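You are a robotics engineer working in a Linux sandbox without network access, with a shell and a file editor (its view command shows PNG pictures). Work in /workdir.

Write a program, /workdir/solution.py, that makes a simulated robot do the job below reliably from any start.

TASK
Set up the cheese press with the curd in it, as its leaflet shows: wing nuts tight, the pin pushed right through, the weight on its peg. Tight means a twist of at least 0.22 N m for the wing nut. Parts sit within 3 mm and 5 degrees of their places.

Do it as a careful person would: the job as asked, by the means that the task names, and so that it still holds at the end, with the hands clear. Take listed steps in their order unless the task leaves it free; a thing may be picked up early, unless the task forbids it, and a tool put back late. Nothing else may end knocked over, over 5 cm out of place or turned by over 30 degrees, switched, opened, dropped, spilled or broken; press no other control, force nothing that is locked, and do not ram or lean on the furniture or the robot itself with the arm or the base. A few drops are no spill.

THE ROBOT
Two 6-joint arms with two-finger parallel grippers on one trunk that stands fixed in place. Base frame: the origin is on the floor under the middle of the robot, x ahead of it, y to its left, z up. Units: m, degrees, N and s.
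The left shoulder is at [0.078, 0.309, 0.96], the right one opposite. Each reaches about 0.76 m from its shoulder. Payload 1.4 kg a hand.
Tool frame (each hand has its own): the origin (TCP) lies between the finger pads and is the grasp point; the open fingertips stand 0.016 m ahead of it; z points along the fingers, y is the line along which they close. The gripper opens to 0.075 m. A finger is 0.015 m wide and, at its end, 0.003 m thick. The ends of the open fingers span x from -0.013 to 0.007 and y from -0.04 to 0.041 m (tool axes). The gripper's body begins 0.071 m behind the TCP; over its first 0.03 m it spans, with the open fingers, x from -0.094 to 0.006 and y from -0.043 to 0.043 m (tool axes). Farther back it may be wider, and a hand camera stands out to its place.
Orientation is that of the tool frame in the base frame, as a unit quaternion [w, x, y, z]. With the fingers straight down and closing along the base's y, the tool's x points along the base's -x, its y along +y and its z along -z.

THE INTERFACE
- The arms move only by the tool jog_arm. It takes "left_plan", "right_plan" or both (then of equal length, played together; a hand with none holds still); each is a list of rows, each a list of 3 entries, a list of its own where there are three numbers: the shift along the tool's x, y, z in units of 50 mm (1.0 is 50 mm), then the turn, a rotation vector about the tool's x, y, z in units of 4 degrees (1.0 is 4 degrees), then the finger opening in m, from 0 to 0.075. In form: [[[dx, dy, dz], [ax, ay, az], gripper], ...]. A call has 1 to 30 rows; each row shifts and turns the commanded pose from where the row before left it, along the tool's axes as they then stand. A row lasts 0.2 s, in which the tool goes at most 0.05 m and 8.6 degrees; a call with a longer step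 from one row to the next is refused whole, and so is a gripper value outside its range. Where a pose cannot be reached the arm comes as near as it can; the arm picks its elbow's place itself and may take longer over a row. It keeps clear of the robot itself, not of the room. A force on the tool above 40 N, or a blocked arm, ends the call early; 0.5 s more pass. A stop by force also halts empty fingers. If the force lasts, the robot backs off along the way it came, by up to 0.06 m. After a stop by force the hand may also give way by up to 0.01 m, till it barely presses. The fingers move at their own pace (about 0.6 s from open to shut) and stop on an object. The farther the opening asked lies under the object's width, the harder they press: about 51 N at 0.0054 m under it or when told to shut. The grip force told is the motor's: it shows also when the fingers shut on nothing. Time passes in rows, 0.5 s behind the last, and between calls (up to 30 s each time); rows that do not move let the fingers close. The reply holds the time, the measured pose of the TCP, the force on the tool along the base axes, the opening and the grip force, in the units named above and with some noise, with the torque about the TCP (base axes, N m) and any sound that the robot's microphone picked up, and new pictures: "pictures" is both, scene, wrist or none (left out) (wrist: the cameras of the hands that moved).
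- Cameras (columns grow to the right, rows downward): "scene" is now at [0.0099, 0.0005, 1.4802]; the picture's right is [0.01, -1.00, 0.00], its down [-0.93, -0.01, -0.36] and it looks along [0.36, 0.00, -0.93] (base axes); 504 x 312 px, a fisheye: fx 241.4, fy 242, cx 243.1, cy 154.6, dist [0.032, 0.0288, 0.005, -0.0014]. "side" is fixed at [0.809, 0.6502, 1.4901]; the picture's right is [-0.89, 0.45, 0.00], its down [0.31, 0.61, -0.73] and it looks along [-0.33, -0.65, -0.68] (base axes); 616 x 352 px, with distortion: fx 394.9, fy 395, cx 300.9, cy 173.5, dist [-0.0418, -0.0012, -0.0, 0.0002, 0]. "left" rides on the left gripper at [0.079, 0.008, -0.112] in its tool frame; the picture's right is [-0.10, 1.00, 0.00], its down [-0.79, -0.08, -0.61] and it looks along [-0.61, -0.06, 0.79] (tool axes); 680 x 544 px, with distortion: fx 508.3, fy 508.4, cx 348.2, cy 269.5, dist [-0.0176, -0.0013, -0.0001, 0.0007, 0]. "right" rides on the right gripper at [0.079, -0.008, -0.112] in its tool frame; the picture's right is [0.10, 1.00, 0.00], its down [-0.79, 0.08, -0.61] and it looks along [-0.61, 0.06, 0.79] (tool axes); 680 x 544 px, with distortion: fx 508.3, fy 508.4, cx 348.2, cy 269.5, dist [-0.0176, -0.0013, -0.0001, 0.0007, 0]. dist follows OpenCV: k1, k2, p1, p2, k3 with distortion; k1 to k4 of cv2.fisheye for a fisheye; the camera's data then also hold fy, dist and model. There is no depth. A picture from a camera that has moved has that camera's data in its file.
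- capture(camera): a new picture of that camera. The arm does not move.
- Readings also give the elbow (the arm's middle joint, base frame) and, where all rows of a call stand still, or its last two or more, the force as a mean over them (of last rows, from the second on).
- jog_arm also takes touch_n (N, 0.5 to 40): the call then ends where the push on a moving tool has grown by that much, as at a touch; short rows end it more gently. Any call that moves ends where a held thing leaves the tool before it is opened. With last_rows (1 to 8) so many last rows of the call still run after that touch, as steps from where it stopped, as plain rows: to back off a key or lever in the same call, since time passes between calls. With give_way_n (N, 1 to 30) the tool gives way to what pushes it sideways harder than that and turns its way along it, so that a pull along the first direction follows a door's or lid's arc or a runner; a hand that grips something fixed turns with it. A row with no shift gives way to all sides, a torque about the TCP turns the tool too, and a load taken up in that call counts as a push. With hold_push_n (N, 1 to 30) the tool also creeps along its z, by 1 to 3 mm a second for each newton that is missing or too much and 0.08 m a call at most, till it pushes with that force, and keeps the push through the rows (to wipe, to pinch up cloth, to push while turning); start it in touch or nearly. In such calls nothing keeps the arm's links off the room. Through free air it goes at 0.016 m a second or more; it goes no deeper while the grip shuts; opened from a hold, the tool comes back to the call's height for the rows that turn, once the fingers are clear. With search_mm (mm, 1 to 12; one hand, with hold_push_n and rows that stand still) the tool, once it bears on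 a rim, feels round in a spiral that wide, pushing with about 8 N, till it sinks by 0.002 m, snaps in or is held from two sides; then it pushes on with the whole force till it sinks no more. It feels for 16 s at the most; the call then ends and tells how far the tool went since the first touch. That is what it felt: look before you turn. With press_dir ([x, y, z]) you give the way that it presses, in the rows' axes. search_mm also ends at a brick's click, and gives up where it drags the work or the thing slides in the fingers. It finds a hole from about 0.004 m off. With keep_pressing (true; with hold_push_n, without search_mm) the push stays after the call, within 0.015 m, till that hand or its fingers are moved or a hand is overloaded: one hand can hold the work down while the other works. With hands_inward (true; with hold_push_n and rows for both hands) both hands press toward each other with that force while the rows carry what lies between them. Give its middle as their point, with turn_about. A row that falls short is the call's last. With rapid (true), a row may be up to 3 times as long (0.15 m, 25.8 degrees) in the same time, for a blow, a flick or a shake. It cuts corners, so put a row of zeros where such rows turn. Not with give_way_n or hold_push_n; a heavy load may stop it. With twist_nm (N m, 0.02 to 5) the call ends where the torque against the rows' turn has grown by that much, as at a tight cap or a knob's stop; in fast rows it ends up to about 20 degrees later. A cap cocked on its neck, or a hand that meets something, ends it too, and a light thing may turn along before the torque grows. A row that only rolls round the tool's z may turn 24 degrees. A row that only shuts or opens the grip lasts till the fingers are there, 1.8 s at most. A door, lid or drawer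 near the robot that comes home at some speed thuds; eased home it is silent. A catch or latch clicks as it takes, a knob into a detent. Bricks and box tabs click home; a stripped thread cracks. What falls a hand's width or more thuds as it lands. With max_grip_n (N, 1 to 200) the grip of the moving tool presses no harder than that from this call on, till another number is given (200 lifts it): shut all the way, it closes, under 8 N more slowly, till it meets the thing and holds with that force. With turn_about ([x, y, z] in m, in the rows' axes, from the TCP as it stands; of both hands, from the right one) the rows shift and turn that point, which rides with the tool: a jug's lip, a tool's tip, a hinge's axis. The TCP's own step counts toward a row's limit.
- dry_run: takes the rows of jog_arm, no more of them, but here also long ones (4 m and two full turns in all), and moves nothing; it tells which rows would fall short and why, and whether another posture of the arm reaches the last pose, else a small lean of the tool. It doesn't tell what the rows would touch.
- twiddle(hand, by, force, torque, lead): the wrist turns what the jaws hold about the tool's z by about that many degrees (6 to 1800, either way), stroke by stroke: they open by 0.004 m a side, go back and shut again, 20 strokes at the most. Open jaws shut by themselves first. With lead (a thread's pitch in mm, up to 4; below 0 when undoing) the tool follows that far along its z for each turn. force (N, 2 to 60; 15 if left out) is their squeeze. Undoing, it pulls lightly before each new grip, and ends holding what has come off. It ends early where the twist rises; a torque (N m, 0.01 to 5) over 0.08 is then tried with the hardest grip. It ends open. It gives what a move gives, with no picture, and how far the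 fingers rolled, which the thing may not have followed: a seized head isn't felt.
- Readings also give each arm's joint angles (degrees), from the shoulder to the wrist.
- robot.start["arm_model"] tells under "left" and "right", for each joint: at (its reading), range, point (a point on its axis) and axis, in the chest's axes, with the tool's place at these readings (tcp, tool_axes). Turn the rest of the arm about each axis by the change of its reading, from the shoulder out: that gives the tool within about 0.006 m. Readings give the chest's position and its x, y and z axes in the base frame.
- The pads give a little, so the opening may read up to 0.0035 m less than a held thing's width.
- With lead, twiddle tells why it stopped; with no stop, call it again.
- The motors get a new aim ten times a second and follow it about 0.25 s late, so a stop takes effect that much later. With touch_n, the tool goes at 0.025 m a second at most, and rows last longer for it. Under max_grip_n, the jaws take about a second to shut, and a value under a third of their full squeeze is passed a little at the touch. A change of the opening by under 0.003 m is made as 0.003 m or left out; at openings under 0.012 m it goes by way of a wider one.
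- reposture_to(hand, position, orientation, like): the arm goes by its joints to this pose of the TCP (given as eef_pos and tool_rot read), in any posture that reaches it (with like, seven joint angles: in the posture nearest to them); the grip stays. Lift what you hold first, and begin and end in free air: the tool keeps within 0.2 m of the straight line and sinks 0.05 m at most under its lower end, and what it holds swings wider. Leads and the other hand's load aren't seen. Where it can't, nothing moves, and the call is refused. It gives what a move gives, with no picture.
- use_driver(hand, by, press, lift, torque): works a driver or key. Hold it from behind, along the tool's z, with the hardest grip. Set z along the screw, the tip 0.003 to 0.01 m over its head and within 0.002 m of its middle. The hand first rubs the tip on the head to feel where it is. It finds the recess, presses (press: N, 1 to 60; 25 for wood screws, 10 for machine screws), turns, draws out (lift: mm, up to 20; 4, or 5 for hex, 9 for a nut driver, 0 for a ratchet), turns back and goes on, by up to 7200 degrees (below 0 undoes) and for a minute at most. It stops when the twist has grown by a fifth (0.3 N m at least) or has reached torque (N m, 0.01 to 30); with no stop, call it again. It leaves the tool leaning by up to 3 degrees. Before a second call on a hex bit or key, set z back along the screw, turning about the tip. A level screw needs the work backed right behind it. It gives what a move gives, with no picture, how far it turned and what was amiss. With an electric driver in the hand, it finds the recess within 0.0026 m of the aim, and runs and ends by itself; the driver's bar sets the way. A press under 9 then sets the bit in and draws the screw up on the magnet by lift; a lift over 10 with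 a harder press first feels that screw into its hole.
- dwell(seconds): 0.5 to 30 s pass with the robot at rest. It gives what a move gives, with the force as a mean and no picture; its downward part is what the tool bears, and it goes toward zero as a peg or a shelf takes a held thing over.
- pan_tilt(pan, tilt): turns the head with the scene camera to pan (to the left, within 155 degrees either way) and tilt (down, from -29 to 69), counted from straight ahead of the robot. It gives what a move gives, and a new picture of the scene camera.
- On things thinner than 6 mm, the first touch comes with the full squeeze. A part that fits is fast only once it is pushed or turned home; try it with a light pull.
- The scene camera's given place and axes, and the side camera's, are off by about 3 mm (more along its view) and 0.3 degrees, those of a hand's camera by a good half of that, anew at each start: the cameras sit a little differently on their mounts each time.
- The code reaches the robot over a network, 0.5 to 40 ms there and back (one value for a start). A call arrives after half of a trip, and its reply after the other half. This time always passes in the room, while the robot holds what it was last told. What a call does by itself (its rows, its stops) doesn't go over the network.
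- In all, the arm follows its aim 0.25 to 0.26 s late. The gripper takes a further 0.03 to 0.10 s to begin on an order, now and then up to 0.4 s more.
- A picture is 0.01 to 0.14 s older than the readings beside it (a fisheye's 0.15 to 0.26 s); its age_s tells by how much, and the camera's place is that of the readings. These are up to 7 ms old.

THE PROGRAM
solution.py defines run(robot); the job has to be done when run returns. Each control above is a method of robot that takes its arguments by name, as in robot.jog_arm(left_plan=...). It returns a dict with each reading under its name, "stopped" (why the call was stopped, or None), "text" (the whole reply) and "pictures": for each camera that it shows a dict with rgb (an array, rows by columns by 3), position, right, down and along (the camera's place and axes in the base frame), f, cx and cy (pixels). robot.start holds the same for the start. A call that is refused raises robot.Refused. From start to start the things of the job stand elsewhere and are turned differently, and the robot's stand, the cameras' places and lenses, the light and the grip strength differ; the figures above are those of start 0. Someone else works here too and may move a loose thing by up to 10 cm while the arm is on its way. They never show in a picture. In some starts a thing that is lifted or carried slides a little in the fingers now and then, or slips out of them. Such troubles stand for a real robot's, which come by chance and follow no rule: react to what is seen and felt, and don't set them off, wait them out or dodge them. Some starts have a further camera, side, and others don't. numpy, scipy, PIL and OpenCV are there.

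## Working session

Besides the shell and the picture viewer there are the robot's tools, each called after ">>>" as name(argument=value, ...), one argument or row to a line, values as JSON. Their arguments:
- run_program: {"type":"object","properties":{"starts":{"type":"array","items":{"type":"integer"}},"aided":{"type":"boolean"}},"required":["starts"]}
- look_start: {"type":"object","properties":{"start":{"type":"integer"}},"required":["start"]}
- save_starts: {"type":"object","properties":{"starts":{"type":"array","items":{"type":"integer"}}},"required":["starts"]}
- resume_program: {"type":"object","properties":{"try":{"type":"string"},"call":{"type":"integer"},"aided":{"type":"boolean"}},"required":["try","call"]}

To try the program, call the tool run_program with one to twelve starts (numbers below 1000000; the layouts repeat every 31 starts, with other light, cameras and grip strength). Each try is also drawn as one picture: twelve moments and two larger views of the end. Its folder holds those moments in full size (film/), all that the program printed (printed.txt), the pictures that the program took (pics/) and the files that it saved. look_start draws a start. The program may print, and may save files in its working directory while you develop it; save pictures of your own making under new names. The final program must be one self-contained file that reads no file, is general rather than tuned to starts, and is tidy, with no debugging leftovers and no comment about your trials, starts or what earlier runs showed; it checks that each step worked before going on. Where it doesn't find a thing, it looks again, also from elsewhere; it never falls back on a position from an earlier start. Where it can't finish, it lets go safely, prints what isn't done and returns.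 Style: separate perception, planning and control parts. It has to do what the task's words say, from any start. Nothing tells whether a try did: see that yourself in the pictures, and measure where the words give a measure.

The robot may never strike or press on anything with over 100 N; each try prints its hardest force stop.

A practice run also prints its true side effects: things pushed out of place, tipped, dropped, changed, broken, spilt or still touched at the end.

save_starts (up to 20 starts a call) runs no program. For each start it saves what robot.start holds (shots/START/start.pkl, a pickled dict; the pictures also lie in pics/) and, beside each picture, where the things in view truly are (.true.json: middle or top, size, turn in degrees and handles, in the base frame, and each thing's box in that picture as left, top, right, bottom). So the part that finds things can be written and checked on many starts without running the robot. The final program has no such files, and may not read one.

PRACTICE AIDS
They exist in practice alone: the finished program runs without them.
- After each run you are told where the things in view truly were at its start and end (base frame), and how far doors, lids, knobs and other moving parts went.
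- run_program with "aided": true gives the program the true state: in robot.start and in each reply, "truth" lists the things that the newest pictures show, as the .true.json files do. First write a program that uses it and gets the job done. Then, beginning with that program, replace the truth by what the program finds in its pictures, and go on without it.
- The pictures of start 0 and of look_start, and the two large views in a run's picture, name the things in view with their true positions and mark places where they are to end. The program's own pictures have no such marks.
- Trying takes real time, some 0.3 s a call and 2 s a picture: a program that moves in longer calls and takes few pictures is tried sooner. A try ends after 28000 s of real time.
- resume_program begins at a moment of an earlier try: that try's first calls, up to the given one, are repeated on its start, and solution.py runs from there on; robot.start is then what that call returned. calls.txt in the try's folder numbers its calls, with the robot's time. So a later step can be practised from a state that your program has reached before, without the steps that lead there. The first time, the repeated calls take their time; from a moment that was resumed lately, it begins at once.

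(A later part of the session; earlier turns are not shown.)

```bash
cd /workdir && sed -n 330,570p src/80_hands.py
```

```text
            if lift < end + np.clip((depth - end) / 5, 0.002, 0.006) and aside < self.docking.leeway(lift, allowed):
                return
            self.docking.missed(self.rig.postures(), self.scene.rng)
            self.back_out(arm)
        raise Trouble(f"the {self.docking.thing.kind} does not go into its place")

    def back_out(self, arm):
        docking, depth = self.docking, self.docking.seat.depth
        if docking.thing.kind == "pin" and docking.errors(self.rig.postures())[0] < depth - 0.003:
            self.wriggle(arm, depth)
        lift, aside, _ = docking.errors(self.rig.postures())
        if lift < depth + 0.01 and aside < 0.02:
            self.rig.advance(arm, docking.way() * (depth + 0.012 - lift))

    def leave(self, arm):
        """Lets go of a part in its seat, and looks whether it stays there."""
        docking, self.docking = self.docking, None
        docking.settle(self.rig.postures())
        try:
            self.let_go(arm, docking.drop > 0)
        except Trouble:
            self.park(self.partner(arm), arm)
        if not self.scene.confirm(docking.thing, [self.rig.look(hand) for hand in docking.eyes]):
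            raise Trouble(f"the {docking.thing.kind} does not sit well")
        docking.seat.thing = docking.thing

    # ---- The curd ----

    def peer(self, arm, curd):
        """Looks down into the mould; tells the ways from the curd to the mould's axis and to that of the press."""
        scene, mould, (base,) = self.scene, curd.parent, self.scene.all("base")
        rim = carry(mould.pose() @ symmetries("mould"), np.array([27, 0, 36]) * MM)
        if self.watch(arm, rim, [], (0.19, 0.27), screens=[(mould.shape, mould.pose())]):
            views = [self.rig.look(arm.hand)]
            scene.catch(base, views, scene.press())
            scene.follow(views, [base, mould.parent, mould], scene.press())
            scene.catch(curd, views, scene.press())
        return ([mould.middle(), carry(base.pose(), X * PRESS_AXIS * MM)] - curd.middle()) * [1, 1, 0]

    def nudge(self, curd, take, vector):
        """Slides the curd by its top."""
        arm, tool = self.arms[take.hand], curd.pose() @ take.take
        arm.opening = take.pinch.opening
        tool = shift(Z * (carry(curd.pose(), take.pinch.point) - carry(tool, hand_probes(arm.opening)).min(axis=0))) @ tool
        self.move(arm, arm.reaching(shift(Z * 0.04) @ tool), self.scene.press())
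        stroke = Stroke(arm.chain, tool, -Z, Z[None] * FINGERTIP, 0.016)
        for short in (stroke.length, 0.004):
            self.rig.stroke(arm, stroke, tool, short)
        self.rig.rub(arm, tool, vector)
        self.rig.advance(arm, Z * 0.035)

    # ---- The pin ----

    def twist_pin(self, arm, push, plans=()):
        """Twists the pin to and fro under a push, while the other arm follows its plan, and looks where it has got to.

        Held by two corners of its head, the pin may roll onto two flats, which narrows the gap of the fingers.
        """
        docking, pin = self.docking, self.docking.thing
        lift = docking.errors(self.rig.postures())[0]
        rows = arm.wriggle_rows(docking.tool(lift), docking.pose(lift)[:3, 3], -push * docking.way())
        self.rig.send({arm: rows, **dict(plans)})
        if abs(pin.local()[1, 0]) > 0.95 and arm.gap < 0.016:
            pin.assume(pin.local() @ turn(Z * 30 * DEG), ROLLED, arm.hand, pin.pivot)
        return self.measure()

    def wriggle(self, arm, end):
        """Twists the pin along its tight fit to a lift, or as far as it goes; a plain push would shove the press.

        Tells the last lift at which the pin has been seen in line with its hole.
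        """
        lift, aside, _ = self.measure()
        sense, lifts = 1 if end < self.docking.seat.depth else -1, [np.inf]
        while aside < np.interp(self.docking.seat.depth - lift, [0.001, 0.004], [0.002, 0.004]):
            lifts.append(lift)
            if sense * (lift - end) < 0 or len(lifts) > 4 and sense * (lifts[-4] - lift) < MM:
                break
            lift, aside, _ = self.twist_pin(arm, sense * PIN_PUSH)
        self.rig.relax(arm)
        return lifts[-1]

    def start_pin(self, arm):
        """Brings the pin through the first cheek of the fork, up to the lever."""
        for count in range(8):
            if count in (2, 5):
                self.cross_check(arm)
            self.enter(arm)
            if self.wriggle(arm, AT_LEVER) < self.docking.seat.depth - 0.004:
                return
            self.docking.missed(self.rig.postures(), self.scene.rng)
            self.back_out(arm)
        raise Trouble("the pin does not find the hole in the fork")

    def thread_lever(self, arm):
        """The other hand holds the lever level, and shifts it to and fro till the pin finds its hole."""
        def level(shifts):
            lowered = shift(np.outer(shifts, X) - Z * MM) @ turn(-Y * 1.2 * DEG, seat.foci[0])
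            return bridge.pose() @ seat.pose @ lowered @ inverse(lever.local())

        helper, (lever,), bridge = self.partner(arm), self.scene.all("lever"), self.docking.host
        seat = seat_of("lever")
        take = Levelling(self.scene, self.rig.postures(), helper.hand).best(arm.joints())
        if not self.reach_for(helper, lever, take):
            raise Trouble("the lever is not in its fork")
        try:
            self.rig.grip(helper, 0, 10)
            lever.assume(inverse(helper.tool()) @ lever.pose(), spread_of(0.6, 0.3), helper.hand, seat.foci[0])
            self.scene.follow([self.rig.look(helper.hand)], [lever])
            for sweep in np.minimum(np.arange(7) * 0.75, 3) * MM:
                self.rig.settle(helper, level([0])[0])
                centres = helper.centres(level(sweep * np.sin(np.linspace(0, 2 * np.pi, 24))))
                if self.twist_pin(arm, PIN_PUSH, {helper: helper.hum_rows(centres, 0.9)})[0] < IN_LEVER:
                    break
        finally:
            threaded = self.docking.errors(self.rig.postures())[0] < IN_LEVER
            lever.assume(seat.pose if threaded else seat.tipping @ seat.pose, PINNED if threaded else seat.spread,
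                         bridge, seat.foci[0])
            self.let_go(helper)

    def work_pin(self, arm):
        """Works the pin on through the lever and into the second cheek, as far as that goes well."""
        with contextlib.suppress(Trouble):
            for _ in range(3):
                if self.docking.errors(self.rig.postures())[0] > IN_LEVER:
                    with contextlib.suppress(Trouble):
                        self.thread_lever(arm)
                    self.attend(arm)
                if self.wriggle(arm, IN_CHEEK) < IN_SPAN:
                    break

    def insert_pin(self, arm):
        pin = self.docking.thing
        pin.assume(pin.local(), spread_of(0.7, [0.6, 2, 0.6]), arm.hand, pin.pivot)
        self.start_pin(arm)
        pin.assume(pin.local(), spread_of(0.7, [0.6, 1, 0.6]), arm.hand, pin.pivot)
        self.work_pin(arm)

    def resume_pin(self, seat, take):
        """Takes a pin that still stands far out of the fork by its head again, and works it on."""
        arm, pin = self.arms[take.hand], seat.thing
        if self.reach_for(arm, pin, take):
            self.seize(arm, pin, take)
            pin.assume(pin.local(), spread_of(0.7, 0.6), arm.hand, pin.pivot)
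            try:
                self.dock(arm, seat)
                self.attend(arm)
                self.work_pin(arm)
            finally:
                self.docking = None
                pin.assume(pin.pose(self.rig.postures()), LOCATED)
                self.let_go(arm)

    def squeeze_pin(self, seat, take):
        """Presses the pin home between the fingers, which puts no load on the press."""
        arm, bridge, lift = self.arms[take.hand], seat.thing.parent, seat.lift()
        if self.reach_for(arm, bridge, take):
            tool = arm.tool()
            try:
                self.rig.grip(arm, take.pinch.width + 0.002, 200)
                for closed in np.arange(0.002, lift + 0.011, 0.004):
                    arm.opening = take.pinch.width - closed
                    self.rig.glide(arm, shift(bridge.pose()[:3, 1] * min(closed - 0.002, lift) / 2) @ tool)
            finally:
                bridge.assume(seat_of("bridge").pose, SEATED, bridge.parent, bridge.pivot)
                self.let_go(arm)

    # ---- The wing nuts ----

    def screw(self, nut, take, angle):
        """One stroke on a nut; True once it is down on the bridge and tight."""
        arm, rig = self.arms[take.hand], self.rig
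        if not self.reach_for(arm, nut, take):
            raise Trouble("the nut is not on its rod")
        rig.grip(arm, 0, 200 if by_tips(take) and thread_left(nut) < LAST_TURN else 20)
        if arm.gap < take.pinch.width - 0.006:
            self.let_go(arm)
            return False
        start, gap, axis = arm.tool(), thread_left(nut), pose_of(nut.parent.pose()[:3, :3], nut.pose()[:3, 3])
        tight = rig.wind(arm, axis, angle, (7.4 if gap > LAST_TURN else 3.5) * DEG, 0.2) and gap < 2 * LAST_TURN
        if tight:
            rig.grip(arm, 0, 200)
            rig.relax(arm)
            tight = rig.wind(arm, axis, 18 * DEG, 0.8 * DEG, FIRM_TWIST)
        turned = -rotation_vector(arm.tool() @ inverse(start))[2]
        turned = (turned + np.pi / 2) % (2 * np.pi) - np.pi / 2
        nut.assume(nut.local() @ shift(-Z * turned * PITCH * MM / (2 * np.pi)) @ turn(-Z * turned), ON_THREAD, nut.parent)
        self.let_go(arm)
        self.track(arm, nut)
        return tight

    # ---- The weight ----

    def swing_lever(self, weight, take, vector):
        """Takes the weight's load off the lever, and shifts both sideways."""
        arm, lever = self.arms[take.hand], weight.parent
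        if self.reach_for(arm, weight, take):
            tool = shift(vector + Z * MM) @ arm.tool() @ shift(Y * carry(inverse(arm.tool()), weight.middle()))
            try:
                self.rig.grip(arm, 0, SQUEEZE["weight"])
                arm.burden = BURDEN["weight"]
                self.rig.ease(arm, arm.tool(), tool, MM, 1.2)
                self.rig.ease(arm, tool, shift((tool - arm.tool())[:3, 3] * [0.8, 0.8, 0]) @ tool, MM, 1.2)
            finally:
                lever.assume(seat_of("lever").pose, PINNED, lever.parent, lever.pivot)
                self.let_go(arm)

    # ---- After a mishap ----

    def disengage(self):
        """Takes the hands away from whatever they touch; a part that is still held stays in its hand."""
        for arm in sorted(self.arms.values(), key=lambda arm: bool(self.scene.held(arm.hand))):
            thing = self.scene.held(arm.hand)
            with contextlib.suppress(Trouble):
                if thing and not self.holds(arm) and arm.gap < 0.003:
                    self.scene.things.remove(thing)
                    self.let_go(arm)
                elif thing and self.docking:
                    self.docking.eyes = [arm.hand]
                    self.back_out(arm)
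                elif not thing and not arm.opening:
                    self.let_go(arm)
            with contextlib.suppress(Trouble):
                self.park(arm)
        self.docking = None
        self.park()

    def unload(self, arm):
        """Puts the held part on a free place: as it should stand if that can be done, else as it is held."""
        thing = self.scene.held(arm.hand)
        mover = Mover(self.scene, self.rig.postures(), thing)
        try:
            self.put_down(arm, mover.staging())
        except Trouble:
            if not thing.parent:
                raise
            self.put_down(arm, mover.as_held())
```

```bash
cd /workdir && cat src/50_space.py; cat dev/harness.py; cat dev/x_run.py dev/x_lever.py; cat tmp/t23.py
```

```text
# ======================================================================================
# Planning
# ======================================================================================

GRAZE = -0.005


class Space:
    """The room as one arm has to keep clear of it.

    The table and the things that are seen from close by may be come nearer to: gaps to them count
    threefold. What topples easily gets more room. The other arm may be given further postures that it is going to take.
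    """

    FAR = 0.04
    TRAVEL = np.array([0.5, 0.5, 0.4, 0.25, 0.2, 0.13])

    def __init__(self, scene, hand, postures, without=(), close=(), later=()):
        self.scene, self.limb, self.nearer = scene, postures[hand].limb, 3 if close else 1
        self.chain, self.postures = self.limb.chain, postures
        other = postures[other_than(hand)]
        self.other = other.limb.chain, np.array([other.joints(), *later])
        self.bodies = [(t.shape, t.pose(postures), 0.7 if t.topples() else self.nearer if t in close or t.kind in FLAT else 1)
                       for t in scene.things if t.parent != hand and t not in without]

    def distance(self, points):
        """How far the points are from everything, up to FAR."""
        flat = points.reshape(-1, 3)
        gaps = np.minimum(self.scene.room_distance(flat, self.nearer), self.FAR)
        low, high = flat.min(axis=0) - self.FAR, flat.max(axis=0) + self.FAR
        for shape, pose, factor in self.bodies:
            corners, far = carry(pose, shape.corners), self.FAR / factor
            first, last = corners.min(axis=0), corners.max(axis=0)
            if np.all(first < high) and np.all(last > low):
                near = np.flatnonzero(np.all((flat > first - far) & (flat < last + far), axis=1))
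                gaps[near] = np.minimum(gaps[near], factor * shape.distance(carry(inverse(pose), flat[near])))
        return gaps.reshape(points.shape[:-1])

    def arm_room(self, joints):
        """Room round the forearm and wrist; the other arm is given a wide berth."""
        centres, radii = self.chain.balls(joints)
        apart = self.chain.apart(joints, *self.other).min(axis=1) - 0.03
        gaps, low = self.scene.room_distance(centres), centres[..., 2] < TABLE_TOP + 0.32
        for shape, pose, _ in self.bodies:
            near = low & (norm(centres - carry(pose, shape.middle)) < shape.reach + 0.1)
            if near.any():
                gaps[near] = np.minimum(gaps[near], shape.distance(carry(inverse(pose), centres[near])) - 0.012)
        return np.minimum(apart, np.min(gaps - radii, axis=-1))

    def rod_room(self, tools):
        """Room between the palm and the rods, which are thin enough to pass between its probes."""
        rods = grid(RODS, [0], np.linspace(DECK, ROD_TOP - 4, 12)) * MM
        return np.min([factor * (PALM.distance(carry(inverse(tools) @ pose, rods)).min(axis=-1) - 0.004)
                       for shape, pose, factor in self.bodies if shape is SHAPES["base"]] + [np.ones(len(tools))], 0)

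    def room(self, joints, probes, shares=1):
        """The least gap at each posture; probes are points in the tool frame, and these shares of their gaps count."""
        gaps = [np.zeros(0)]
        for batch in np.array_split(joints, 1 + len(joints) * len(probes) // 60000) if len(joints) else ():
            tools = self.chain.tool(batch)
            gaps.append(np.min([np.min(self.distance(carry(tools, probes)) * shares, axis=-1), self.rod_room(tools),
                                self.arm_room(batch)], axis=0))
        return np.concatenate(gaps)

    def retreats(self, joints):
        """Postures with the hand drawn back, higher up and nearer to the shoulder."""
        tool = self.chain.tool(joints)
        inward = unit((self.chain.foot - tool[:3, 3]) * [1, 1, 0])
        tools = [shift(Z * up + inward * back) @ turn(np.cross(Z, inward) * swing * DEG, tool[:3, 3]) @ tool
                 for up, back, swing in ((0.05, 0, 0), (0.1, 0.03, 0), (0.1, 0, 20), (0.17, 0.06, 15), (0.24, 0.08, 30))]
        tools += [shift(Z * up) @ tool @ shift(-Z * back) for up, back in ((0, 0.05), (0, 0.09), (0.05, 0.08))]
        found = np.vstack([self.chain.solve(np.array(tools)), np.r_[joints[0], np.array([15, 75, 55, 90]) * DEG, joints[5]]])
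        return found[self.chain.spare(found) > 2 * DEG]

    def detours(self, joints, probes):
        """Free postures scattered round one."""
        found = joints + self.scene.rng.normal(0, np.linspace(0.02, 0.14, 150)[:, None], (150, 6)) / self.TRAVEL
        found = found[self.chain.spare(found) > 2 * DEG]
        return at_most(found[self.room(found, probes) > 0.015], 14)[0]

    def route(self, first, last, probes, margins=(0.018, 0.007), detours=()):
        """Postures to pass on the shortest free way between two, or None."""
        stops = np.array([first, last, *self.retreats(first), *self.retreats(last), *detours])
        ends, spare = self.chain.tool(stops[:2])[:, :3, 3], self.room(stops[:2], probes) - 2 * MM
        travel = np.abs(stops[:, None] - stops) @ self.TRAVEL

        @functools.cache
        def free(leg, margin):
            path = np.linspace(*stops[list(leg)], int(travel[leg] / 0.015) + 2)
            away = norm(self.chain.tool(path)[:, None, :3, 3] - ends)
            return np.all(self.room(path, probes) > np.minimum(margin, np.min(spare + 11 * margin * away, axis=1)))

        for margin in margins:
            lengths = travel + 0.03
            while (before := dijkstra(lengths, indices=0, return_predecessors=True)[1])[1] >= 0:
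                way = [1]
                while way[0]:
                    way.insert(0, before[way[0]])
                blocked = next((leg for leg in zip(way, way[1:]) if not free(leg, margin)), None)
                if not blocked:
                    return list(stops[way[1:]])
                lengths[blocked] = np.inf
        return None


def hand_probes(gap, load=None):
    """Points on the hand, and on the thing that it holds, in the tool frame."""
    (palm, _), *fingers = hand_bodies(np.eye(4), gap)
    points = [thinned(palm.sparse, 0.022), palm.solids[0].corners, palm.solids[-1].corners]
    points += [carry(pose, shape.sparse) for shape, pose in fingers]
    points += [carry(pose, shape.edges[shape.edges[:, 0, 2] > -0.015, 0]) for shape, pose in fingers]
    return np.vstack(points + ([carry(load.local(), load.shape.sparse)] if load else []))


def effort(first, last):
    return np.abs(last - first) @ [1, 1, 1, 0.7, 0.7, 0.5]


def aimed_postures(limb, targets, distances, rng, wide=0.15):
    """Reachable postures whose hand camera looks at the targets from these distances."""
    count, chain = len(targets), limb.chain
    bearing = np.arctan2(*(targets - chain.foot)[:, 1::-1].T)
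    yaw, pitch, lean = rng.uniform([-110, -30, -35], [110, 45, 35], (count, 3)).T * DEG
    axes = tool_axes(bearing + yaw, pitch, lean)
    mount = limb.camera.local()
    rays = unit(rng.uniform([-wide, -0.42, 1], [wide, -0.1, 1], (count, 3)))
    offsets = mount[:3, 3] + distances[:, None] * spin(mount, rays)
    joints = chain.solve(pose_of(axes, targets - (axes @ offsets[..., None])[..., 0]))
    radius = norm((chain.tool(np.nan_to_num(joints))[:, :3, 3] - chain.foot)[:, :2])
    return joints[(chain.spare(joints) > 7 * DEG) & (radius > 0.25) & (np.abs(joints[:, 0]) < 75 * DEG)]


def sight(limb, lens, joints, points):
    """How well the open hand's camera shows each point from each posture, 0 to 1, and from where."""
    tools = limb.chain.tool(joints)
    cameras = tools @ limb.camera.local()
    local = carry(inverse(cameras), points)
    pixels = lens.project(local)
    mask = lens.covered([(shape, inverse(limb.camera.local()) @ pose)
                         for shape, pose in hand_bodies(np.eye(4), WIDE_OPEN)], 12)
    shown = lens.shows(pixels, 25) & (sample(mask, pixels, cv2.INTER_NEAREST) == 0)
    return shown * np.minimum(1, (0.33 / norm(local)) ** 2), unit(cameras[:, None, :3, 3] - points)


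def survey_postures(space, lens, cells, start, count, rng):
    """Postures whose pictures together show the cells, from more than one side."""
    targets = cells[rng.integers(len(cells), size=4000)]
    joints = aimed_postures(space.limb, targets, rng.uniform(0.3, 0.48, len(targets)), rng)[:500]
    joints = joints[space.room(joints, hand_probes(WIDE_OPEN)) > 0.025]
    quality, ways = sight(space.limb, lens, joints, cells)
    quality = quality * np.clip(1.5 * ways[..., 2], 0, 1)
    chosen, want = [], np.ones(quality.shape)
    for _ in range(count):
        best = np.argmax(np.sum(quality * want, axis=1))
        alike = np.exp(-(angle_between(ways, ways[best]) / (20 * DEG)) ** 2)
        want *= 1 - np.sqrt(quality[best]) * (0.6 + 0.35 * alike)
        chosen.append(joints[best])
    ordered = [start]
    while chosen:
        ordered.append(chosen.pop(int(np.argmin(effort(ordered[-1], np.array(chosen))))))
    return ordered[1:]


def viewpoints(space, lens, points, screens, eyes, rng, distances=(0.22, 0.33)):
    """Postures that show the points past the screens, the best first; they look across the eyes' way."""
    middle, count = points.mean(axis=0), 4000
    joints = aimed_postures(space.limb, np.tile(middle, (count, 1)), rng.uniform(*distances, count), rng, 0.45)
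    cameras = space.chain.tool(joints) @ space.limb.camera.local()
    joints = joints[(space.arm_room(joints) > 0.03) & ((cameras[:, 0, 3] > 0.18) | (cameras[:, 2, 3] > 1))][:500]
    if not len(joints):
        return joints
    quality, ways = sight(space.limb, lens, joints, points)
    places = (space.chain.tool(joints) @ space.limb.camera.local())[:, :3, 3]
    merit = np.clip(4 * ways[:, 0, 2], 0, 1) / norm(places - middle) ** 0.7
    for eye in eyes:
        merit *= np.minimum(np.sin(angle_between(places - middle, eye - middle)), 0.93) + 0.05
    best = np.argsort(-merit * quality.mean(axis=1))[:300]
    best = best[space.room(joints[best], hand_probes(WIDE_OPEN)) > 0.03][:50]
    shown = [np.mean(quality[i] * in_sight(points, places[i], screens, 2 * MM)) for i in best]
    return joints[best[np.argsort(-merit[best] * np.square(shown))]]


# ---------------- dev harness ----------------
import pickle, sys, types, os, time, glob, io
np.set_printoptions(suppress=True, precision=1, linewidth=200)
_G = globals(); _PIN = dict(PINCHES, N=NUT_PINCHES, L=LEVELLING_PINCHES)
class _P(pickle.Pickler):
    def persistent_id(self, o):
        if isinstance(o, type) and _G.get(o.__name__) is o and o.__module__ == __name__: return ('g', o.__name__)
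        if o is pose_of: return ('g', 'pose_of')
        if isinstance(o, Shape) and o in SHAPES.values(): return ('s', next(k for k, v in SHAPES.items() if v is o))
        if isinstance(o, Pinch): return ('p', *next((k, v.index(o)) for k, v in _PIN.items() if o in v))
        if o is _S.get('robot'): return ('r',)
        if isinstance(o, Sheet): return ('n',)
class _U(pickle.Unpickler):
    def persistent_load(self, p):
        return _G[p[1]] if p[0] == 'g' else SHAPES[p[1]] if p[0] == 's' else _PIN[p[1]][p[2]] if p[0] == 'p' else _S.get('robot') if p[0] == 'r' else None
_S = {'n': 0, 'robot': object()}
def _vget(v):
    return dict(lens=v.lens, camera=v.camera, postures=v.postures, png=cv2.imencode('.png', v.rgb, [cv2.IMWRITE_PNG_COMPRESSION, 1])[1])
def _vset(v, d):
    l = d['lens']; rgb = cv2.imdecode(d['png'], 1)
    View.__init__(v, dict(rgb=rgb, f=1, cx=0, cy=0), d['camera'], {}); v.lens, v.postures = l, d['postures']
View.__getstate__, View.__setstate__ = _vget, _vset
Table.__getstate__ = lambda t: {k: v for k, v in t.__dict__.items() if k not in ('sheet', 'blue')}
def dump(o, path):
    with open(path, 'wb') as f: _P(f).dump(o)
def undump(path):
    with open(path, 'rb') as f: return _U(f).load()
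def now(): return _S['job'].rig.reading['t']
_print = print
def say(*a):
    with open('log.txt', 'a') as f: _print(f'{now():.0f}', *a, file=f)
    if a and a[0] == 'END': _print(*a, flush=True)
def print(*a, **k): say('!!', *a) if 'job' in _S and not k else _print(*a, **k)
def checkpoint(label, **extra):
    job = _S['job']; job.rig.note(job.rig.robot.dwell(seconds=0.5)); job.rig.reading = {k: v for k, v in job.rig.reading.items() if k != 'pictures'}
    dump((job, label, extra), f'ck_{now():.1f}_{label}.pkl'); say('== CK', label, 'call', job.rig.calls, 'cpu %.0f' % time.process_time())
class Tap:
    def __init__(s, robot): s._r = robot; s.start = robot.start; s.Refused = robot.Refused
    def __getattr__(s, name):
        def call(**k):
            r = getattr(s._r, name)(**k); rig = _S['job'].rig; rig.calls = getattr(rig, 'calls', 0) + 1
            tr = {t['name']: np.array(t['centre']) for t in r.get('truth') or []}
            if 'cheese curd' in tr and 'cheese mould' in tr and norm((d := (tr['cheese curd'] - tr['cheese mould']) / MM)[:2]) < 15 and str(d) != _S.get('curd'):
                _S['curd'] = str(d); say('  TRUE curd', d, 'mould', tr['cheese mould'] / MM)
            notes = [l for l in r.get('text', '').split('\n') if (l.split(':')[0] not in r or isinstance(r[l.split(':')[0]], str)) and l.strip() and 'stops so far' not in l]
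            if notes and name != 'capture': say('  NOTE', name, ' | '.join(notes)[:400].replace('; the commanded pose is now the measured one', ''), *[r[h + '_wrist_torque'] for h in HANDS if 'twist_nm' in k and h + '_plan' in k])
            return r
        return call
def begin(robot):
    robot = _S['robot'] = Tap(robot); t = robot.start['t']
    if t < 0.01:
        _S['job'] = Job(robot); return _S['job'], None, {}
    start = os.getcwd().split('_start')[-1].split('_')[0]
    found = sorted((abs(float(os.path.basename(p).split('_')[1]) - t) > 0.2, -os.path.getmtime(p), p) for p in glob.glob(f'/workdir/runs/*_start{start}*/ck_*.pkl'))
    for bad, _, path in found:
        job, label, extra = undump(path)
        off = max(norm(np.array(job.rig.reading[h + '_eef_pos']) - robot.start[h + '_eef_pos']) for h in HANDS)
        if off < 0.002 or bad: break
    print('resume', path, t, 'off %.1f mm' % (off / MM)); assert not bad
    fresh = seats()
    for a, b in zip(fresh, job.seats): a.thing, a.tried = b.thing, getattr(b, 'tried', False)
    for a in job.rig.arms.values():
        if not hasattr(a, 'friction'): a.friction, a.play = Friction(), np.zeros(6)
    for x in job.scene.things: x.shape = x.shape if x.parent in HANDS and x.kind == 'curd' else SHAPES[x.kind]
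    job.scene.__dict__.setdefault("failed_takes", []); job.seats = fresh; _S['job'] = job
    job.rig.calls = min((abs(float(c[1]) - t), int(c[0])) for c in map(str.split, open(os.path.dirname(path) + '/calls.txt')) if c[3] == 'dwell')[1]
    return job, label, extra
_follow = Scene.follow
def _logged(self, views, free, seen=None, reaches=(8, 4, 3)):
    if 'job' not in _S: return _follow(self, views, free, seen, reaches)
    before = [t.middle(views[-1].postures) for t in free]
    _follow(self, views, free, seen, reaches)
    if free and _S.get('log', True) and not (seen and len(free) > 1 and reaches != (3, 3)):
        _S['n'] += 1; t = free[-1]; dump((self, views, free, seen, reaches), f'v{_S["n"]:03d}.pkl')
        _S['last'] = f'v{_S["n"]} {t.kind} fit ' + '/'.join('%.2f' % self.fit(t, [v]) for v in views)
        if not seen or len(free) == 1: say(' ', _S['last'], 'moved', (t.middle(views[-1].postures) - before[-1]) / MM)
Scene.follow = _logged
_catch = Scene.catch
def _caught(self, thing, views, seen=None):
    if 'job' not in _S: return _catch(self, thing, views, seen)
    before = thing.middle(views[-1].postures); log, _S['log'] = _S.get('log', True), False
    r = _catch(self, thing, views, seen); _S['log'] = log
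    if (len(views) > 1 or seen and thing.kind == 'base') and r > 0.5 and norm(thing.middle(views[-1].postures) - before) < 0.0015: return r
    _S['n'] += 1; dump((self, views, [thing], seen, ()), f'v{_S["n"]:03d}.pkl')
    say(f'  v{_S["n"]} catch {thing.kind} {r:.2f} moved', (thing.middle(views[-1].postures) - before) / MM); return r
Scene.catch = _caught
def trace(cls, name, show):
    f = getattr(cls, name)
    def g(self, *a, **k):
        r = f(self, *a, **k); s = show(self, r, *a, **k)
        if s: say(s)
        return r
    setattr(cls, name, g)
def _tools(h): return ' '.join(f'{k[0]}{(a.joints() / DEG).round().astype(int)}' for k, a in h.arms.items())
trace(Hands, 'measure', lambda s, r, *a, **k: f'  {_S["last"]} lift {r[0]/MM:.1f}/{s.docking.seat.depth/MM:.0f} aside {s.docking.offsets(s.rig.postures())[1].ravel()/MM} tilt {r[2]/DEG:.1f} inhand {s.docking.thing.error.value[:3]/MM}{s.docking.thing.error.value[3:]/DEG} base {s.scene.all("base")[0].error.value[[0, 1, 5]] / [MM, MM, DEG]}')
trace(Scene, 'confirm', lambda s, r, t, v: f'confirm {t.kind} {r} fit {s.fit(t, v):.2f} local {t.local()[:3, 3] / MM}')
trace(Levelling, 'best', lambda s, r, q: f'level {r.hand} pinch {LEVELLING_PINCHES.index(r.pinch)} cost {r.cost:.1f} with gap {s.table(q[None]).min():.1f}')
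trace(Turning, 'take', lambda s, r, nut: f'turn {r[0].hand} pinch {NUT_PINCHES.index(r[0].pinch)} cost {r[0].cost * r[1] - 8:.1f} tilt {angle_between(r[0].take[:3, 2], -Z)/DEG:.0f} angle {r[1]/DEG:.0f}')
trace(Rig, 'settle', lambda s, r, arm, tool: f'    settle {(arm.tool() - tool)[:3, 3]/MM}')
trace(Rig, 'grip', lambda s, r, a, o, f=None: f'  grip {a.hand} gap {a.gap/MM:.1f} force {s.reading[a.hand + "_gripper_force"]}' if o == 0 else '')
trace(Mover, 'plan', lambda s, r, g: 'plan NONE' if not r[0].hand else f'plan {s.kind} {r[0].hand} pinch {PINCHES[s.kind].index(r[0].pinch)} cost {r[0].cost:.1f} tilt {angle_between((s.thing.pose() @ r[0].take)[:3, 2], -Z)/DEG:.0f}' + ('' if r[1].exact else ' -> stage'))
trace(Hands, 'inspect', lambda s, r, t, rad: f'inspect {t.kind} {r} at {t.middle()/MM} yaw {np.arctan2(t.pose()[1,0], t.pose()[0,0])/DEG:.1f} tilt {angle_between(t.pose()[:3,2], Z)/DEG:.1f}')
trace(Drag, 'grasp', lambda s, r, p, rod, way, after: r.hand and f'drag {r.hand} rod {rod/MM:.0f} way {way/MM} cost {r.cost:.1f} z {r.pinch.point[2]/MM:.0f} from {s.base.pose()[:2,3]/MM} {np.arctan2(s.base.pose()[1,0], s.base.pose()[0,0])/DEG:.1f} to {after[:2,3]/MM} {np.arctan2(after[1,0], after[0,0])/DEG:.1f}')
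trace(Hands, 'reach_for', lambda s, r, arm, t, take: f'  reach {r} miss {(inverse(t.pose() @ take.take) @ arm.tool())[:3, 3] / MM}')
trace(Rig, 'stroke', lambda s, r, arm, st, tool, short=0: f'    stroke {short/MM:.0f} miss {(carry(arm.tool(), st.focus) - carry(st.before(tool, short), st.focus))/MM}')
trace(Hands, 'screw', lambda s, r, nut, take, a: f'screw {r} angle {a/DEG:.0f} gap {nut.local()[2,3]/MM - BRIDGE_TOP:.2f}')
trace(Rig, 'wind', lambda s, r, arm, *a: f'    wind {r} read {s.reading[arm.hand + "_wrist_torque"][2]} q6 {arm.joints()[5] / DEG:.1f}')
trace(Rig, 'scrub', lambda s, r, *a: '    scrub')
trace(Scene, 'review', lambda s, r, v: 'review ' + ', '.join(f'{t.kind} {(t.middle()/MM).round().astype(int)} {s.fit(t, v):.2f}' for t in s.loose() if t.kind != 'board'))
trace(Hands, 'watch', lambda s, r, *a, **k: '' if r else '  NO VIEWPOINT')
import traceback as _tb
def _where(self): return self.args[0] + ' <' + '>'.join(f.name for f in _tb.extract_tb(self.__traceback__)[2:] if f.name != 'g') + '>'
Trouble.__str__ = _where
trace(Scene, 'discover', lambda s, r, t, g, v: f'discover {t.kind} {r} views {len(v)} fit {s.fit(t, v):.2f} tint {s.tint(t, v):.2f} local {t.local()[:3, 3] / MM}')
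_anchor = Rig.anchor
def _anchored(self, arm):
    before, lag = arm.tool(), arm.friction.droop() + arm.aim - arm.posture.read; _anchor(self, arm)
    say(f'    anchor {arm.hand} moved', (arm.tool() - before)[:3, 3] / MM, 'lag', lag[:3] / DEG, (arm.friction.droop() + arm.aim - arm.posture.read)[:3] / DEG)
Rig.anchor = _anchored
trace(Job, 'take_round', lambda s, r, part, p: f'round {part.kind} {r.hand} width {r.pinch.width / MM:.1f} cost {r.cost:.1f} tilt {angle_between((part.pose() @ r.take)[:3, 2], -Z)/DEG:.0f}')
trace(Rig, 'glide', lambda s, r, arm, *a: 0.03 < arm.opening < arm.gap - 0.001 and f'    closing {arm.opening / MM:.1f} gap {arm.gap / MM:.1f} force {s.reading[arm.hand + "_gripper_force"]}')
trace(Hands, 'examine', lambda s, r, seat: r and seat.kind == 'weight' and f'weight aside {carry(inverse(seat.thing.parent.parent.parent.pose()), seat.thing.middle()) / MM}')
Error.centre = np.zeros(6)
_tri = Scene.triangulate
def _trid(self, thing, earlier, views):
    d = _S['job'].hands.docking; p = views[-1].postures; a = np.r_[d.offsets(p)[1][0] + d.offsets(p)[0][0] * d.seat.way]; t = p[thing.parent].pose()
    _tri(self, thing, earlier, views); m = thing.middle(p); w = next(v for v in views if v.camera is earlier.camera) if len(views) > 1 else views[0]
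    say('  cross', _S['last'], f'angle {angle_between(earlier.pose()[:3, 3] - m, w.pose()[:3, 3] - m) / DEG:.0f} from', a / MM, 'to', (d.offsets(p)[1][0] + d.offsets(p)[0][0] * d.seat.way) / MM, 'tool', (p[thing.parent].pose() - t)[:3, 3] / MM)
Scene.triangulate = _trid
trace(Hands, 'peer', lambda s, r, *a: f'peer {(r[:, :2] / MM).tolist() and (r[:, :2] / MM).ravel()}')
trace(Raking, 'best', lambda s, r: f'rake {s.thing.kind} {s.hand} cost {r[0].cost:.1f} at {carry(r[0].take, s.TIP) / MM} way {np.ravel(r[1]) / MM} q {s.space.chain.solve(s.thing.pose() @ r[0].take) / DEG} tilt {angle_between((s.thing.pose() @ r[0].take)[:3, 2], -Z)/DEG:.0f}')
trace(Rig, 'haul', lambda s, r, arm, a, b, *k: f'    haul miss {(arm.tool() - b)[:3, 3] / MM} tip {carry(arm.tool(), Z * FINGERTIP) / MM}')
UNTIL = 99
def run(robot):
    job, label, extra = begin(robot); steps = job.steps()[:UNTIL]; Job.TRIES = 3
    while job.done < len(steps) and job.attempt(*steps[job.done]):
        job.done += 1; checkpoint(f'{job.done}{steps[job.done - 1][0].split()[-1]}')
    say('END', job.done, 'of', len(steps), 'mishaps', job.mishaps)
def run(robot):
    job, label, extra = begin(robot); steps = job.steps()[:3]; Job.TRIES = 2; h, sc = job.hands, job.scene
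    while job.done < len(steps) and job.attempt(*steps[job.done]):
        job.done += 1; checkpoint(f'{job.done}{steps[job.done - 1][0].split()[-1]}')
    def step():
        goal = goal_of(seat_of('lever'), sc.all('base')[0].pose() @ seat_of('bridge').pose)
        for _ in range(5):
            t = job.find('lever', np.zeros(3)); take, g = Mover(sc, h.parked(), t).plan(goal); R = Raking(sc, h.parked(), t)
            if R.better_than(take): h.rake(t, *R.best()); continue
            if g.exact: return say('DIRECT')
            if h.pick(t, take): h.put_down(h.arms[take.hand], g)
    say('END', job.attempt('lever', step), job.mishaps)
import sys; sys.path[:0]=['/workdir/dev']
from cks import *
for f in sys.argv[1:]:
  for n in (10,0):
    sc,post=built(f,n); t=sc.all('lever')[0]
    t0=os.times()[0]; take,goal=Mover(sc,post,t).plan(goal_of(seat_of('lever'),sc.all('base')[0].pose()@seat_of('bridge').pose)); R=Raking(sc,post,t); k,pull=R.best()
    print(f[5:18],n,take.hand and PINCHES['lever'].index(take.pinch),'cost %.1f'%take.cost,'pitch %.0f'%(angle_between((t.pose()@take.take)[:3,2],-Z)/DEG),'rake',R.better_than(take),'%.0f'%k.cost,k.take[:3,3]/MM,'cpu %.0f'%(os.times()[0]-t0))
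```

```bash
cd /workdir && cat src/70_rig.py; cat lg; ls runs/072_start152 | head -30 | tr '\n' ' '; ls runs/072_start60 | wc -l
```

```text
# ======================================================================================
# Control
# ======================================================================================

class Friction:
    """By how much each joint's command has to pass its aim: a droop, and a lead the way it is heading."""

    def __init__(self):
        self.value = np.array([[0, -0.2, -0.2, 0, 0, 0], [0.43, 1.1, 1.05, 0.8, 0.82, 0.88]]).T * DEG
        self.doubt = np.tile(np.diag([0.3, 0.2]) ** 2, (6, 1, 1))

    def wander(self, share):
        self.doubt += min(share, 1) * np.diag([0.2, 0.07]) ** 2

    def learn(self, heading, lag, noise):
        """Takes in what the joints lag behind after a move, or after a hum without heading; noise is in degrees."""
        self.wander(0.08)
        rows = np.c_[np.abs(heading) if heading.any() else np.ones(6), heading]
        spread = (self.doubt @ rows[..., None])[..., 0]
        gain = spread / (np.sum(spread * rows, axis=1) + noise ** 2)[:, None]
        self.value += gain * np.clip(lag, -1.5 * DEG, 1.5 * DEG)[:, None]
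        self.doubt -= gain[:, :, None] * spread[:, None]

    def droop(self):
        return self.value[:, 0]

    def lead(self):
        return self.value[:, 1].clip(0.15 * DEG, 2.2 * DEG)


class Stroke:
    """The last stretch to a pose of the tool.

    Friction lets a joint that hardly moves stop anywhere. So the hand turns a little while its foci
    go straight along the way: then every joint keeps moving, and the stroke ends alike each time.
    """

    LEAST = np.array([0.6, 1.4, 1.4, 1.1, 1.1, 1.1]) * DEG
    TURNS = grid(*[np.linspace(-4, 4, 13) * DEG] * 3)

    def __init__(self, chain, tool, way, foci, length):
        self.way, self.focus, self.length, self.turn = way, foci.mean(axis=0), length, self.TURNS
        last, first, farthest = (chain.solve(self.before(tool, length * count)) for count in range(3))
        aside = norm(np.cross(np.cross(self.TURNS[:, None], spin(tool, foci - self.focus)), way)).max(axis=1)
        moves = np.minimum(np.abs(last - first), np.sign(last - first) * (first - farthest))
        costs = (np.sum(np.clip(1 - moves / self.LEAST, 0, 1.3) ** 2, axis=1) + (aside / 0.003) ** 2
                 + (norm(self.TURNS) / (14 * DEG)) ** 2 + 9 * (chain.spare(farthest) < 2 * DEG))
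        self.turn = self.TURNS[np.argmin(np.nan_to_num(costs, nan=np.inf))]

    def before(self, tool, distance):
        """The tool's pose that far before the end."""
        return shift(-self.way * distance) @ turn(-self.turn * distance / self.length, carry(tool, self.focus)) @ tool


class Arm:
    """Turns wanted joint angles into rows.

    Friction keeps each joint behind its command, so the command leads by that much. A hum shakes the
    joints free of it, which lets a part find its own way along a fit.
    """

    STIFFNESS = np.array([80, 80, 80, 10, 10, 10.0])
    HUM = np.array([2.7, 2.4, -2.2, -2.7, 2.8, 2.7])

    def __init__(self, start, hand):
        self.hand, self.limb, self.friction = hand, Limb(start, hand), Friction()
        self.chain, self.reckoned = self.limb.chain, self.limb.reckoned
        self.heading, self.play = np.zeros(6), np.zeros(6)
        self.opening, self.burden, self.posture = WIDE_OPEN, 0, None
        self.note(start)
        self.rest_command()

    def note(self, reading):
        read = self.reckoned.solve(read_tool(reading, self.hand))
        told = np.array(reading[self.hand + "_joint angles"])[Chain.JOINTS] * DEG
        read = read if np.abs(read - told).max() < DEG else told
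        last, self.gap = self.posture, reading[self.hand + "_finger_gap"]
        self.posture = Posture(self.limb, read, self.play, self.gap)
        if last:
            error, moved = self.posture.error, effort(last.read, read)
            error.centre = last.error.centre * np.exp(-(moved / 0.8) ** 2)
            error.value = error.centre + (last.error.value - last.error.centre) * np.exp(-moved / 1.5)
            self.friction.wander(moved)

    def rest_command(self):
        """After a stop the robot's command is where the arm stands."""
        self.command = self.posture.read.copy()
        self.command_pose = self.reckoned.tool(self.command)

    def joints(self):
        return self.posture.joints()

    def tool(self):
        return self.posture.pose()

    def reaching(self, tools):
        joints = self.chain.solve(tools)
        if np.min(self.chain.spare(joints)) < -2 * DEG:
            raise Trouble(f"the {self.hand} arm does not reach")
        return joints

    def as_far_as(self, tools, spare):
        """Postures for a run of poses, up to the first that leaves the joints less than this to spare."""
        path = self.chain.solve(tools)
        return path[np.logical_and.accumulate(self.chain.spare(path) > spare)]

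    def line(self, first, last, step):
        """Postures a step apart on the hand's straight way from one pose to another."""
        length = max(norm((last - first)[:3, 3]), 0.1 * norm(rotation_vector(last @ inverse(first))))
        return self.reaching(between(first, last, np.linspace(0, 1, int(length / step) + 2)[1:]))

    def exerting(self, joints, force, at, torque=(0, 0, 0)):
        """The extra lead with which the arm exerts a force at a point, and a torque."""
        return self.chain.screws(joints).T @ np.r_[force, np.cross(at, force) + torque] / self.STIFFNESS

    def command_for(self, joints, heading):
        """The command that brings the joints to these true angles, each heading this way or standing."""
        self.heading, self.play = heading, np.where(heading, heading, self.play)
        self.aim = joints - self.limb.bend(joints - self.joints() + self.posture.read, self.play) - self.posture.error.value
        return (self.aim + self.friction.droop() + self.friction.lead() * heading
                + self.exerting(joints, Z * self.burden, self.chain.tool(joints)[:3, 3]))

    def rows_to(self, command, least=1):
        """Rows from the present command to a new one."""
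        command, count = command.clip(*(self.chain.limits + [0.01, -0.01]).T), least
        while True:
            poses = self.reckoned.tool(np.linspace(self.command, command, count + 1))
            poses[0] = self.command_pose
            steps = inverse(poses[:-1]) @ poses[1:]
            shifts, turns = steps[:, :3, 3], rotation_vector(steps)
            size = max(norm(shifts).max() / 0.048, norm(turns).max() / (8.3 * DEG))
            if size <= 1:
                break
            count = max(count + 1, int(count * size))
        self.command, self.command_pose = command, poses[-1]
        return [[(s / 0.05).tolist(), (t / (4 * DEG)).tolist(), self.opening] for s, t in zip(shifts, turns)]

    def glide_rows(self, path, extras=None):
        """Rows through true joint angles; extras are added to the lead."""
        rows, reached = [], self.joints()
        for joints, extra in zip(path, np.zeros(len(path)) if extras is None else extras):
            moving = np.abs(joints - reached) > 0.08 * DEG
            rows += self.rows_to(self.command_for(joints, np.sign(joints - reached) * moving) + extra)
            reached = np.where(moving, joints, reached)
        return rows + self.still(1)

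    def stroke_rows(self, first, last):
        """Rows that bring the joints to rest at one posture and then, all together, to another."""
        heading = np.sign(last - first)
        rows = self.glide_rows([first]) + self.rows_to(self.command_for(first, heading))
        return rows + self.rows_to(self.command_for(last, heading), 3) + self.still(2)

    def centres(self, tools):
        """The commands about which the arm hums to be at these poses."""
        self.play = np.zeros(6)
        return np.array([self.command_for(joints, np.zeros(6)) for joints in self.reaching(tools)])

    def hum_rows(self, centres, size, to_come=0):
        """Rows that shake about each command in turn; that fades unless there are more beats to come."""
        beats = to_come + np.arange(len(centres))[::-1]
        shakes = np.outer(np.minimum(size, 0.45 + 0.11 * beats) * (-1) ** beats, self.HUM * self.friction.lead())
        return [row for command in (*(centres + shakes), centres[-1]) for row in self.rows_to(command)]

    def wriggle_rows(self, tool, centre, force):
        """Rows that keep up a force at a point while the hand twists to and fro about the force's line."""
        angles = 15 * DEG * np.tile([0.5, 1, 0.5, 0, -0.5, -1, -0.5, 0], 3)
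        path = self.reaching(turn(unit(force) * angles[:, None], centre) @ tool)
        return self.glide_rows(path, [self.exerting(joints, force, centre) for joints in path])

    def scrub_rows(self, joints, heading, focus, way, push, sideways):
        """Rows that keep pushing along the way while a sideways force of these sizes goes round."""
        across = unit(np.cross(way, Z if abs(way[2]) < 0.7 else X))
        forces = push * way + sideways[:, None] * (rotation(way * np.arange(len(sideways))[:, None] * 60 * DEG) @ across)
        command = self.command_for(joints, heading * [0, 1, 1, 0, 0, 0])
        return [row for force in forces for row in self.rows_to(command + self.exerting(joints, force, focus))]

    def learn(self, noise):
        """To be called after a move through free air."""
        self.friction.learn(self.heading, self.aim - self.posture.read, noise)

    def still(self, count):
        return [[[0, 0, 0], [0, 0, 0], self.opening]] * count


class Rig:
    """The robot's calls, with the latest readings kept in the arms."""

    def __init__(self, robot):
        self.robot, self.reading = robot, robot.start
        self.arms = {hand: Arm(robot.start, hand) for hand in HANDS}
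        self.lenses = {hand: Lens(robot.start["pictures"][hand]) for hand in HANDS}

    def postures(self):
        return {hand: arm.posture for hand, arm in self.arms.items()}

    def note(self, reading):
        self.reading = reading
        for arm in self.arms.values():
            arm.note(reading)

    def send(self, plans, may_stop=False, **options):
        """Plays the rows of one arm, or of both together; tells why the robot ended them early, if it did."""
        count = max(map(len, plans.values()))
        plans = {arm: rows + arm.still(count - len(rows)) for arm, rows in plans.items()}
        for first in range(0, count, 30):
            call = {arm.hand + "_plan": rows[first:first + 30] for arm, rows in plans.items()}
            try:
                self.note(self.robot.jog_arm(**call, pictures="none", **options))
                reason = self.reading["stopped"] or "out of reach" in self.reading["text"] and "out of reach"
            except self.robot.Refused as refusal:
                reason = str(refusal)
            if reason:
                for arm in plans:
                    arm.rest_command()
                    self.anchor(arm)
                if not may_stop:
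                    raise Trouble(f"a move was stopped: {reason}")
                return reason
        return ""

    def anchor(self, arm):
        """Rows only tell steps. This gives the robot the pose itself from which the next ones are meant to start."""
        x, y, z, w = Rotation.from_matrix(arm.command_pose[:3, :3]).as_quat()
        with contextlib.suppress(self.robot.Refused):
            self.note(self.robot.reposture_to(hand=arm.hand, position=arm.command_pose[:3, 3].tolist(),
                                              orientation=[w, x, y, z], like=np.insert(arm.command / DEG, 2, 0).tolist()))

    def ease(self, arm, first, last, step=0.003, size=1.0):
        """A straight move that gives way to a light touch."""
        shares = np.r_[np.linspace(0, 1, len(arm.line(first, last, step)) + 1)[1:], np.ones(7)]
        centres = arm.centres(between(first, last, shares))
        for beats in np.array_split(np.arange(len(shares)), 1 + (len(shares) - 1) // 28):
            self.send({arm: arm.hum_rows(centres[beats], size, len(shares) - 1 - beats[-1])})

    def settle(self, arm, tool):
        """A short and exact move through free air."""
        for _ in range(3):
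            self.ease(arm, arm.tool(), tool, 0.003, 1.2)
            arm.learn(0.15)
            if norm((arm.tool() - tool)[:3, 3]) < MM:
                break

    def travel(self, arm, stops):
        """A long move through free air, which slows down at its end."""
        last = stops[-2] if len(stops) > 1 else arm.joints()
        ease = min(0.5, 0.04 / (effort(last, stops[-1]) + 1e-9))
        self.send({arm: arm.glide_rows([*stops[:-1], stops[-1] + (last - stops[-1]) * ease, stops[-1]])})
        if np.abs(arm.friction.droop() + arm.aim - arm.posture.read)[:3].max() > 1.2 * DEG:
            self.anchor(arm)
            arm.friction.wander(1)
        arm.learn(0.5)

    def glide(self, arm, tool, step=0.008):
        """A straight move of the hand."""
        self.send({arm: arm.glide_rows(arm.line(arm.tool(), tool, step)) + arm.still(1)})

    def haul(self, arm, first, last, force, step=0.008):
        """A straight move that keeps up a force."""
        path = arm.line(first, last, step)
        extras = [arm.exerting(joints, force, arm.chain.tool(joints)[:3, 3]) for joints in path]
        self.send({arm: arm.glide_rows(path, extras) + arm.still(1)}, may_stop=True)

    def advance(self, arm, vector, step=0.005):
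        """Shifts the hand by a vector, or as much of it as the arm reaches."""
        tools = shift(np.linspace(0, vector, int(norm(vector) / step) + 2)[1:]) @ arm.tool()
        self.send({arm: arm.glide_rows(arm.as_far_as(tools, -2 * DEG)) + arm.still(1)})

    def stroke(self, arm, stroke, tool, short=0):
        """Makes the stroke to a pose, or rehearses it in free air, ending this far short of the pose."""
        run_up = np.array([stroke.before(tool, short + distance) for distance in np.linspace(0, stroke.length, 6)])
        last = arm.reaching(run_up[0])
        self.send({arm: arm.stroke_rows(arm.as_far_as(run_up, -2 * DEG)[-1], last)})
        if short:
            arm.learn(0.1)

    def scrub(self, arm, tool, focus, way, push):
        """Rubs a part round on the rim that it has met, so that it slips into the fit."""
        self.send({arm: arm.scrub_rows(arm.reaching(tool), arm.heading, carry(tool, focus), way, push,
                                      np.linspace(0.9, 1.3, 12))})

    def rub(self, arm, tool, vector):
        """Rests the fingertips lightly on a thing, and pulls more and more till they have shifted by the vector."""
        def bear(joints, heading, pull):
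            extra = arm.exerting(joints, pull * unit(vector) - 1.7 * Z, carry(tool, Z * FINGERTIP))
            self.send({arm: arm.rows_to(arm.command_for(joints, heading) + extra, 2) + arm.still(1)})
            return carry(arm.tool(), Z * FINGERTIP) @ unit(vector)

        first = bear(arm.reaching(tool), arm.heading, 0)
        aim = arm.reaching(shift(vector) @ arm.tool())
        towards = np.clip((aim - arm.joints()) / (0.1 * DEG), -1, 1)
        for newtons in np.arange(0.2, 2.6, 0.15):
            if bear(aim, towards, newtons) - first > norm(vector) + 0.8 * MM:
                break
        self.relax(arm)

    def wind(self, arm, axis, angle, step, twist):
        """Turns the hand clockwise about an axis, following a thread; True if it meets this twist on the way."""
        centre, way = axis[:3, 3], -axis[:3, 2]
        turns = way * np.linspace(0, angle, int(angle / step) + 2)[1:, None]
        path = arm.as_far_as(shift(turns * PITCH * MM / (2 * np.pi)) @ turn(turns, centre) @ arm.tool(), 2 * DEG)
        rows = arm.glide_rows(path, [arm.exerting(joints, way, centre) for joints in path])
        return "torque" in self.send({arm: rows}, may_stop=True, twist_nm=twist)

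    def grip(self, arm, opening, force=None):
        arm.opening = opening
        self.send({arm: arm.still(3)}, **({"max_grip_n": force} if force else {}))

    def relax(self, arm):
        """Stops pressing on what the hand touches."""
        self.send({arm: arm.rows_to(arm.command_for(arm.joints(), np.zeros(6)))})

    def look(self, hand):
        picture = self.robot.capture(camera=hand)["pictures"][hand]
        return View(picture, self.arms[hand].limb.camera, self.postures())

    def look_from_head(self, pan, tilt):
        self.note(self.robot.pan_tilt(pan=pan, tilt=tilt))
        self.note(self.robot.dwell(seconds=0.5))
        picture = self.robot.capture(camera="scene")["pictures"]["scene"]
        return View(picture, Frame(read_camera(picture), spread_of(4, 0.35)), self.postures())
#!/bin/bash
# lg RUN FROM TO [grep -vE pattern]
f=$(ls -d /workdir/runs/$1*| tail -1); f=$( [ -f $f/log.txt ] && echo $f/log.txt || echo $f/printed.txt )
awk -v a=$2 -v b=$3 '$1>=a && $1<=b' $f | grep -vE "${4:-stroke|stops so far}" | tr -s ' ' | sed -E 's/\[ /[/g; s/ \]/]/g' | cut -c1-${W:-150}
calls.txt ck_293.5_3reach.pkl ck_95.9_1parts.pkl ck_97.0_2base.pkl film film.png log.txt pics printed.txt solution.py v001.pkl v002.pkl v003.pkl v004.pkl v005.pkl v006.pkl v007.pkl v008.pkl v009.pkl v010.pkl v011.pkl v012.pkl v013.pkl v014.pkl v015.pkl v016.pkl v017.pkl v018.pkl v019.pkl v020.pkl 70
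```

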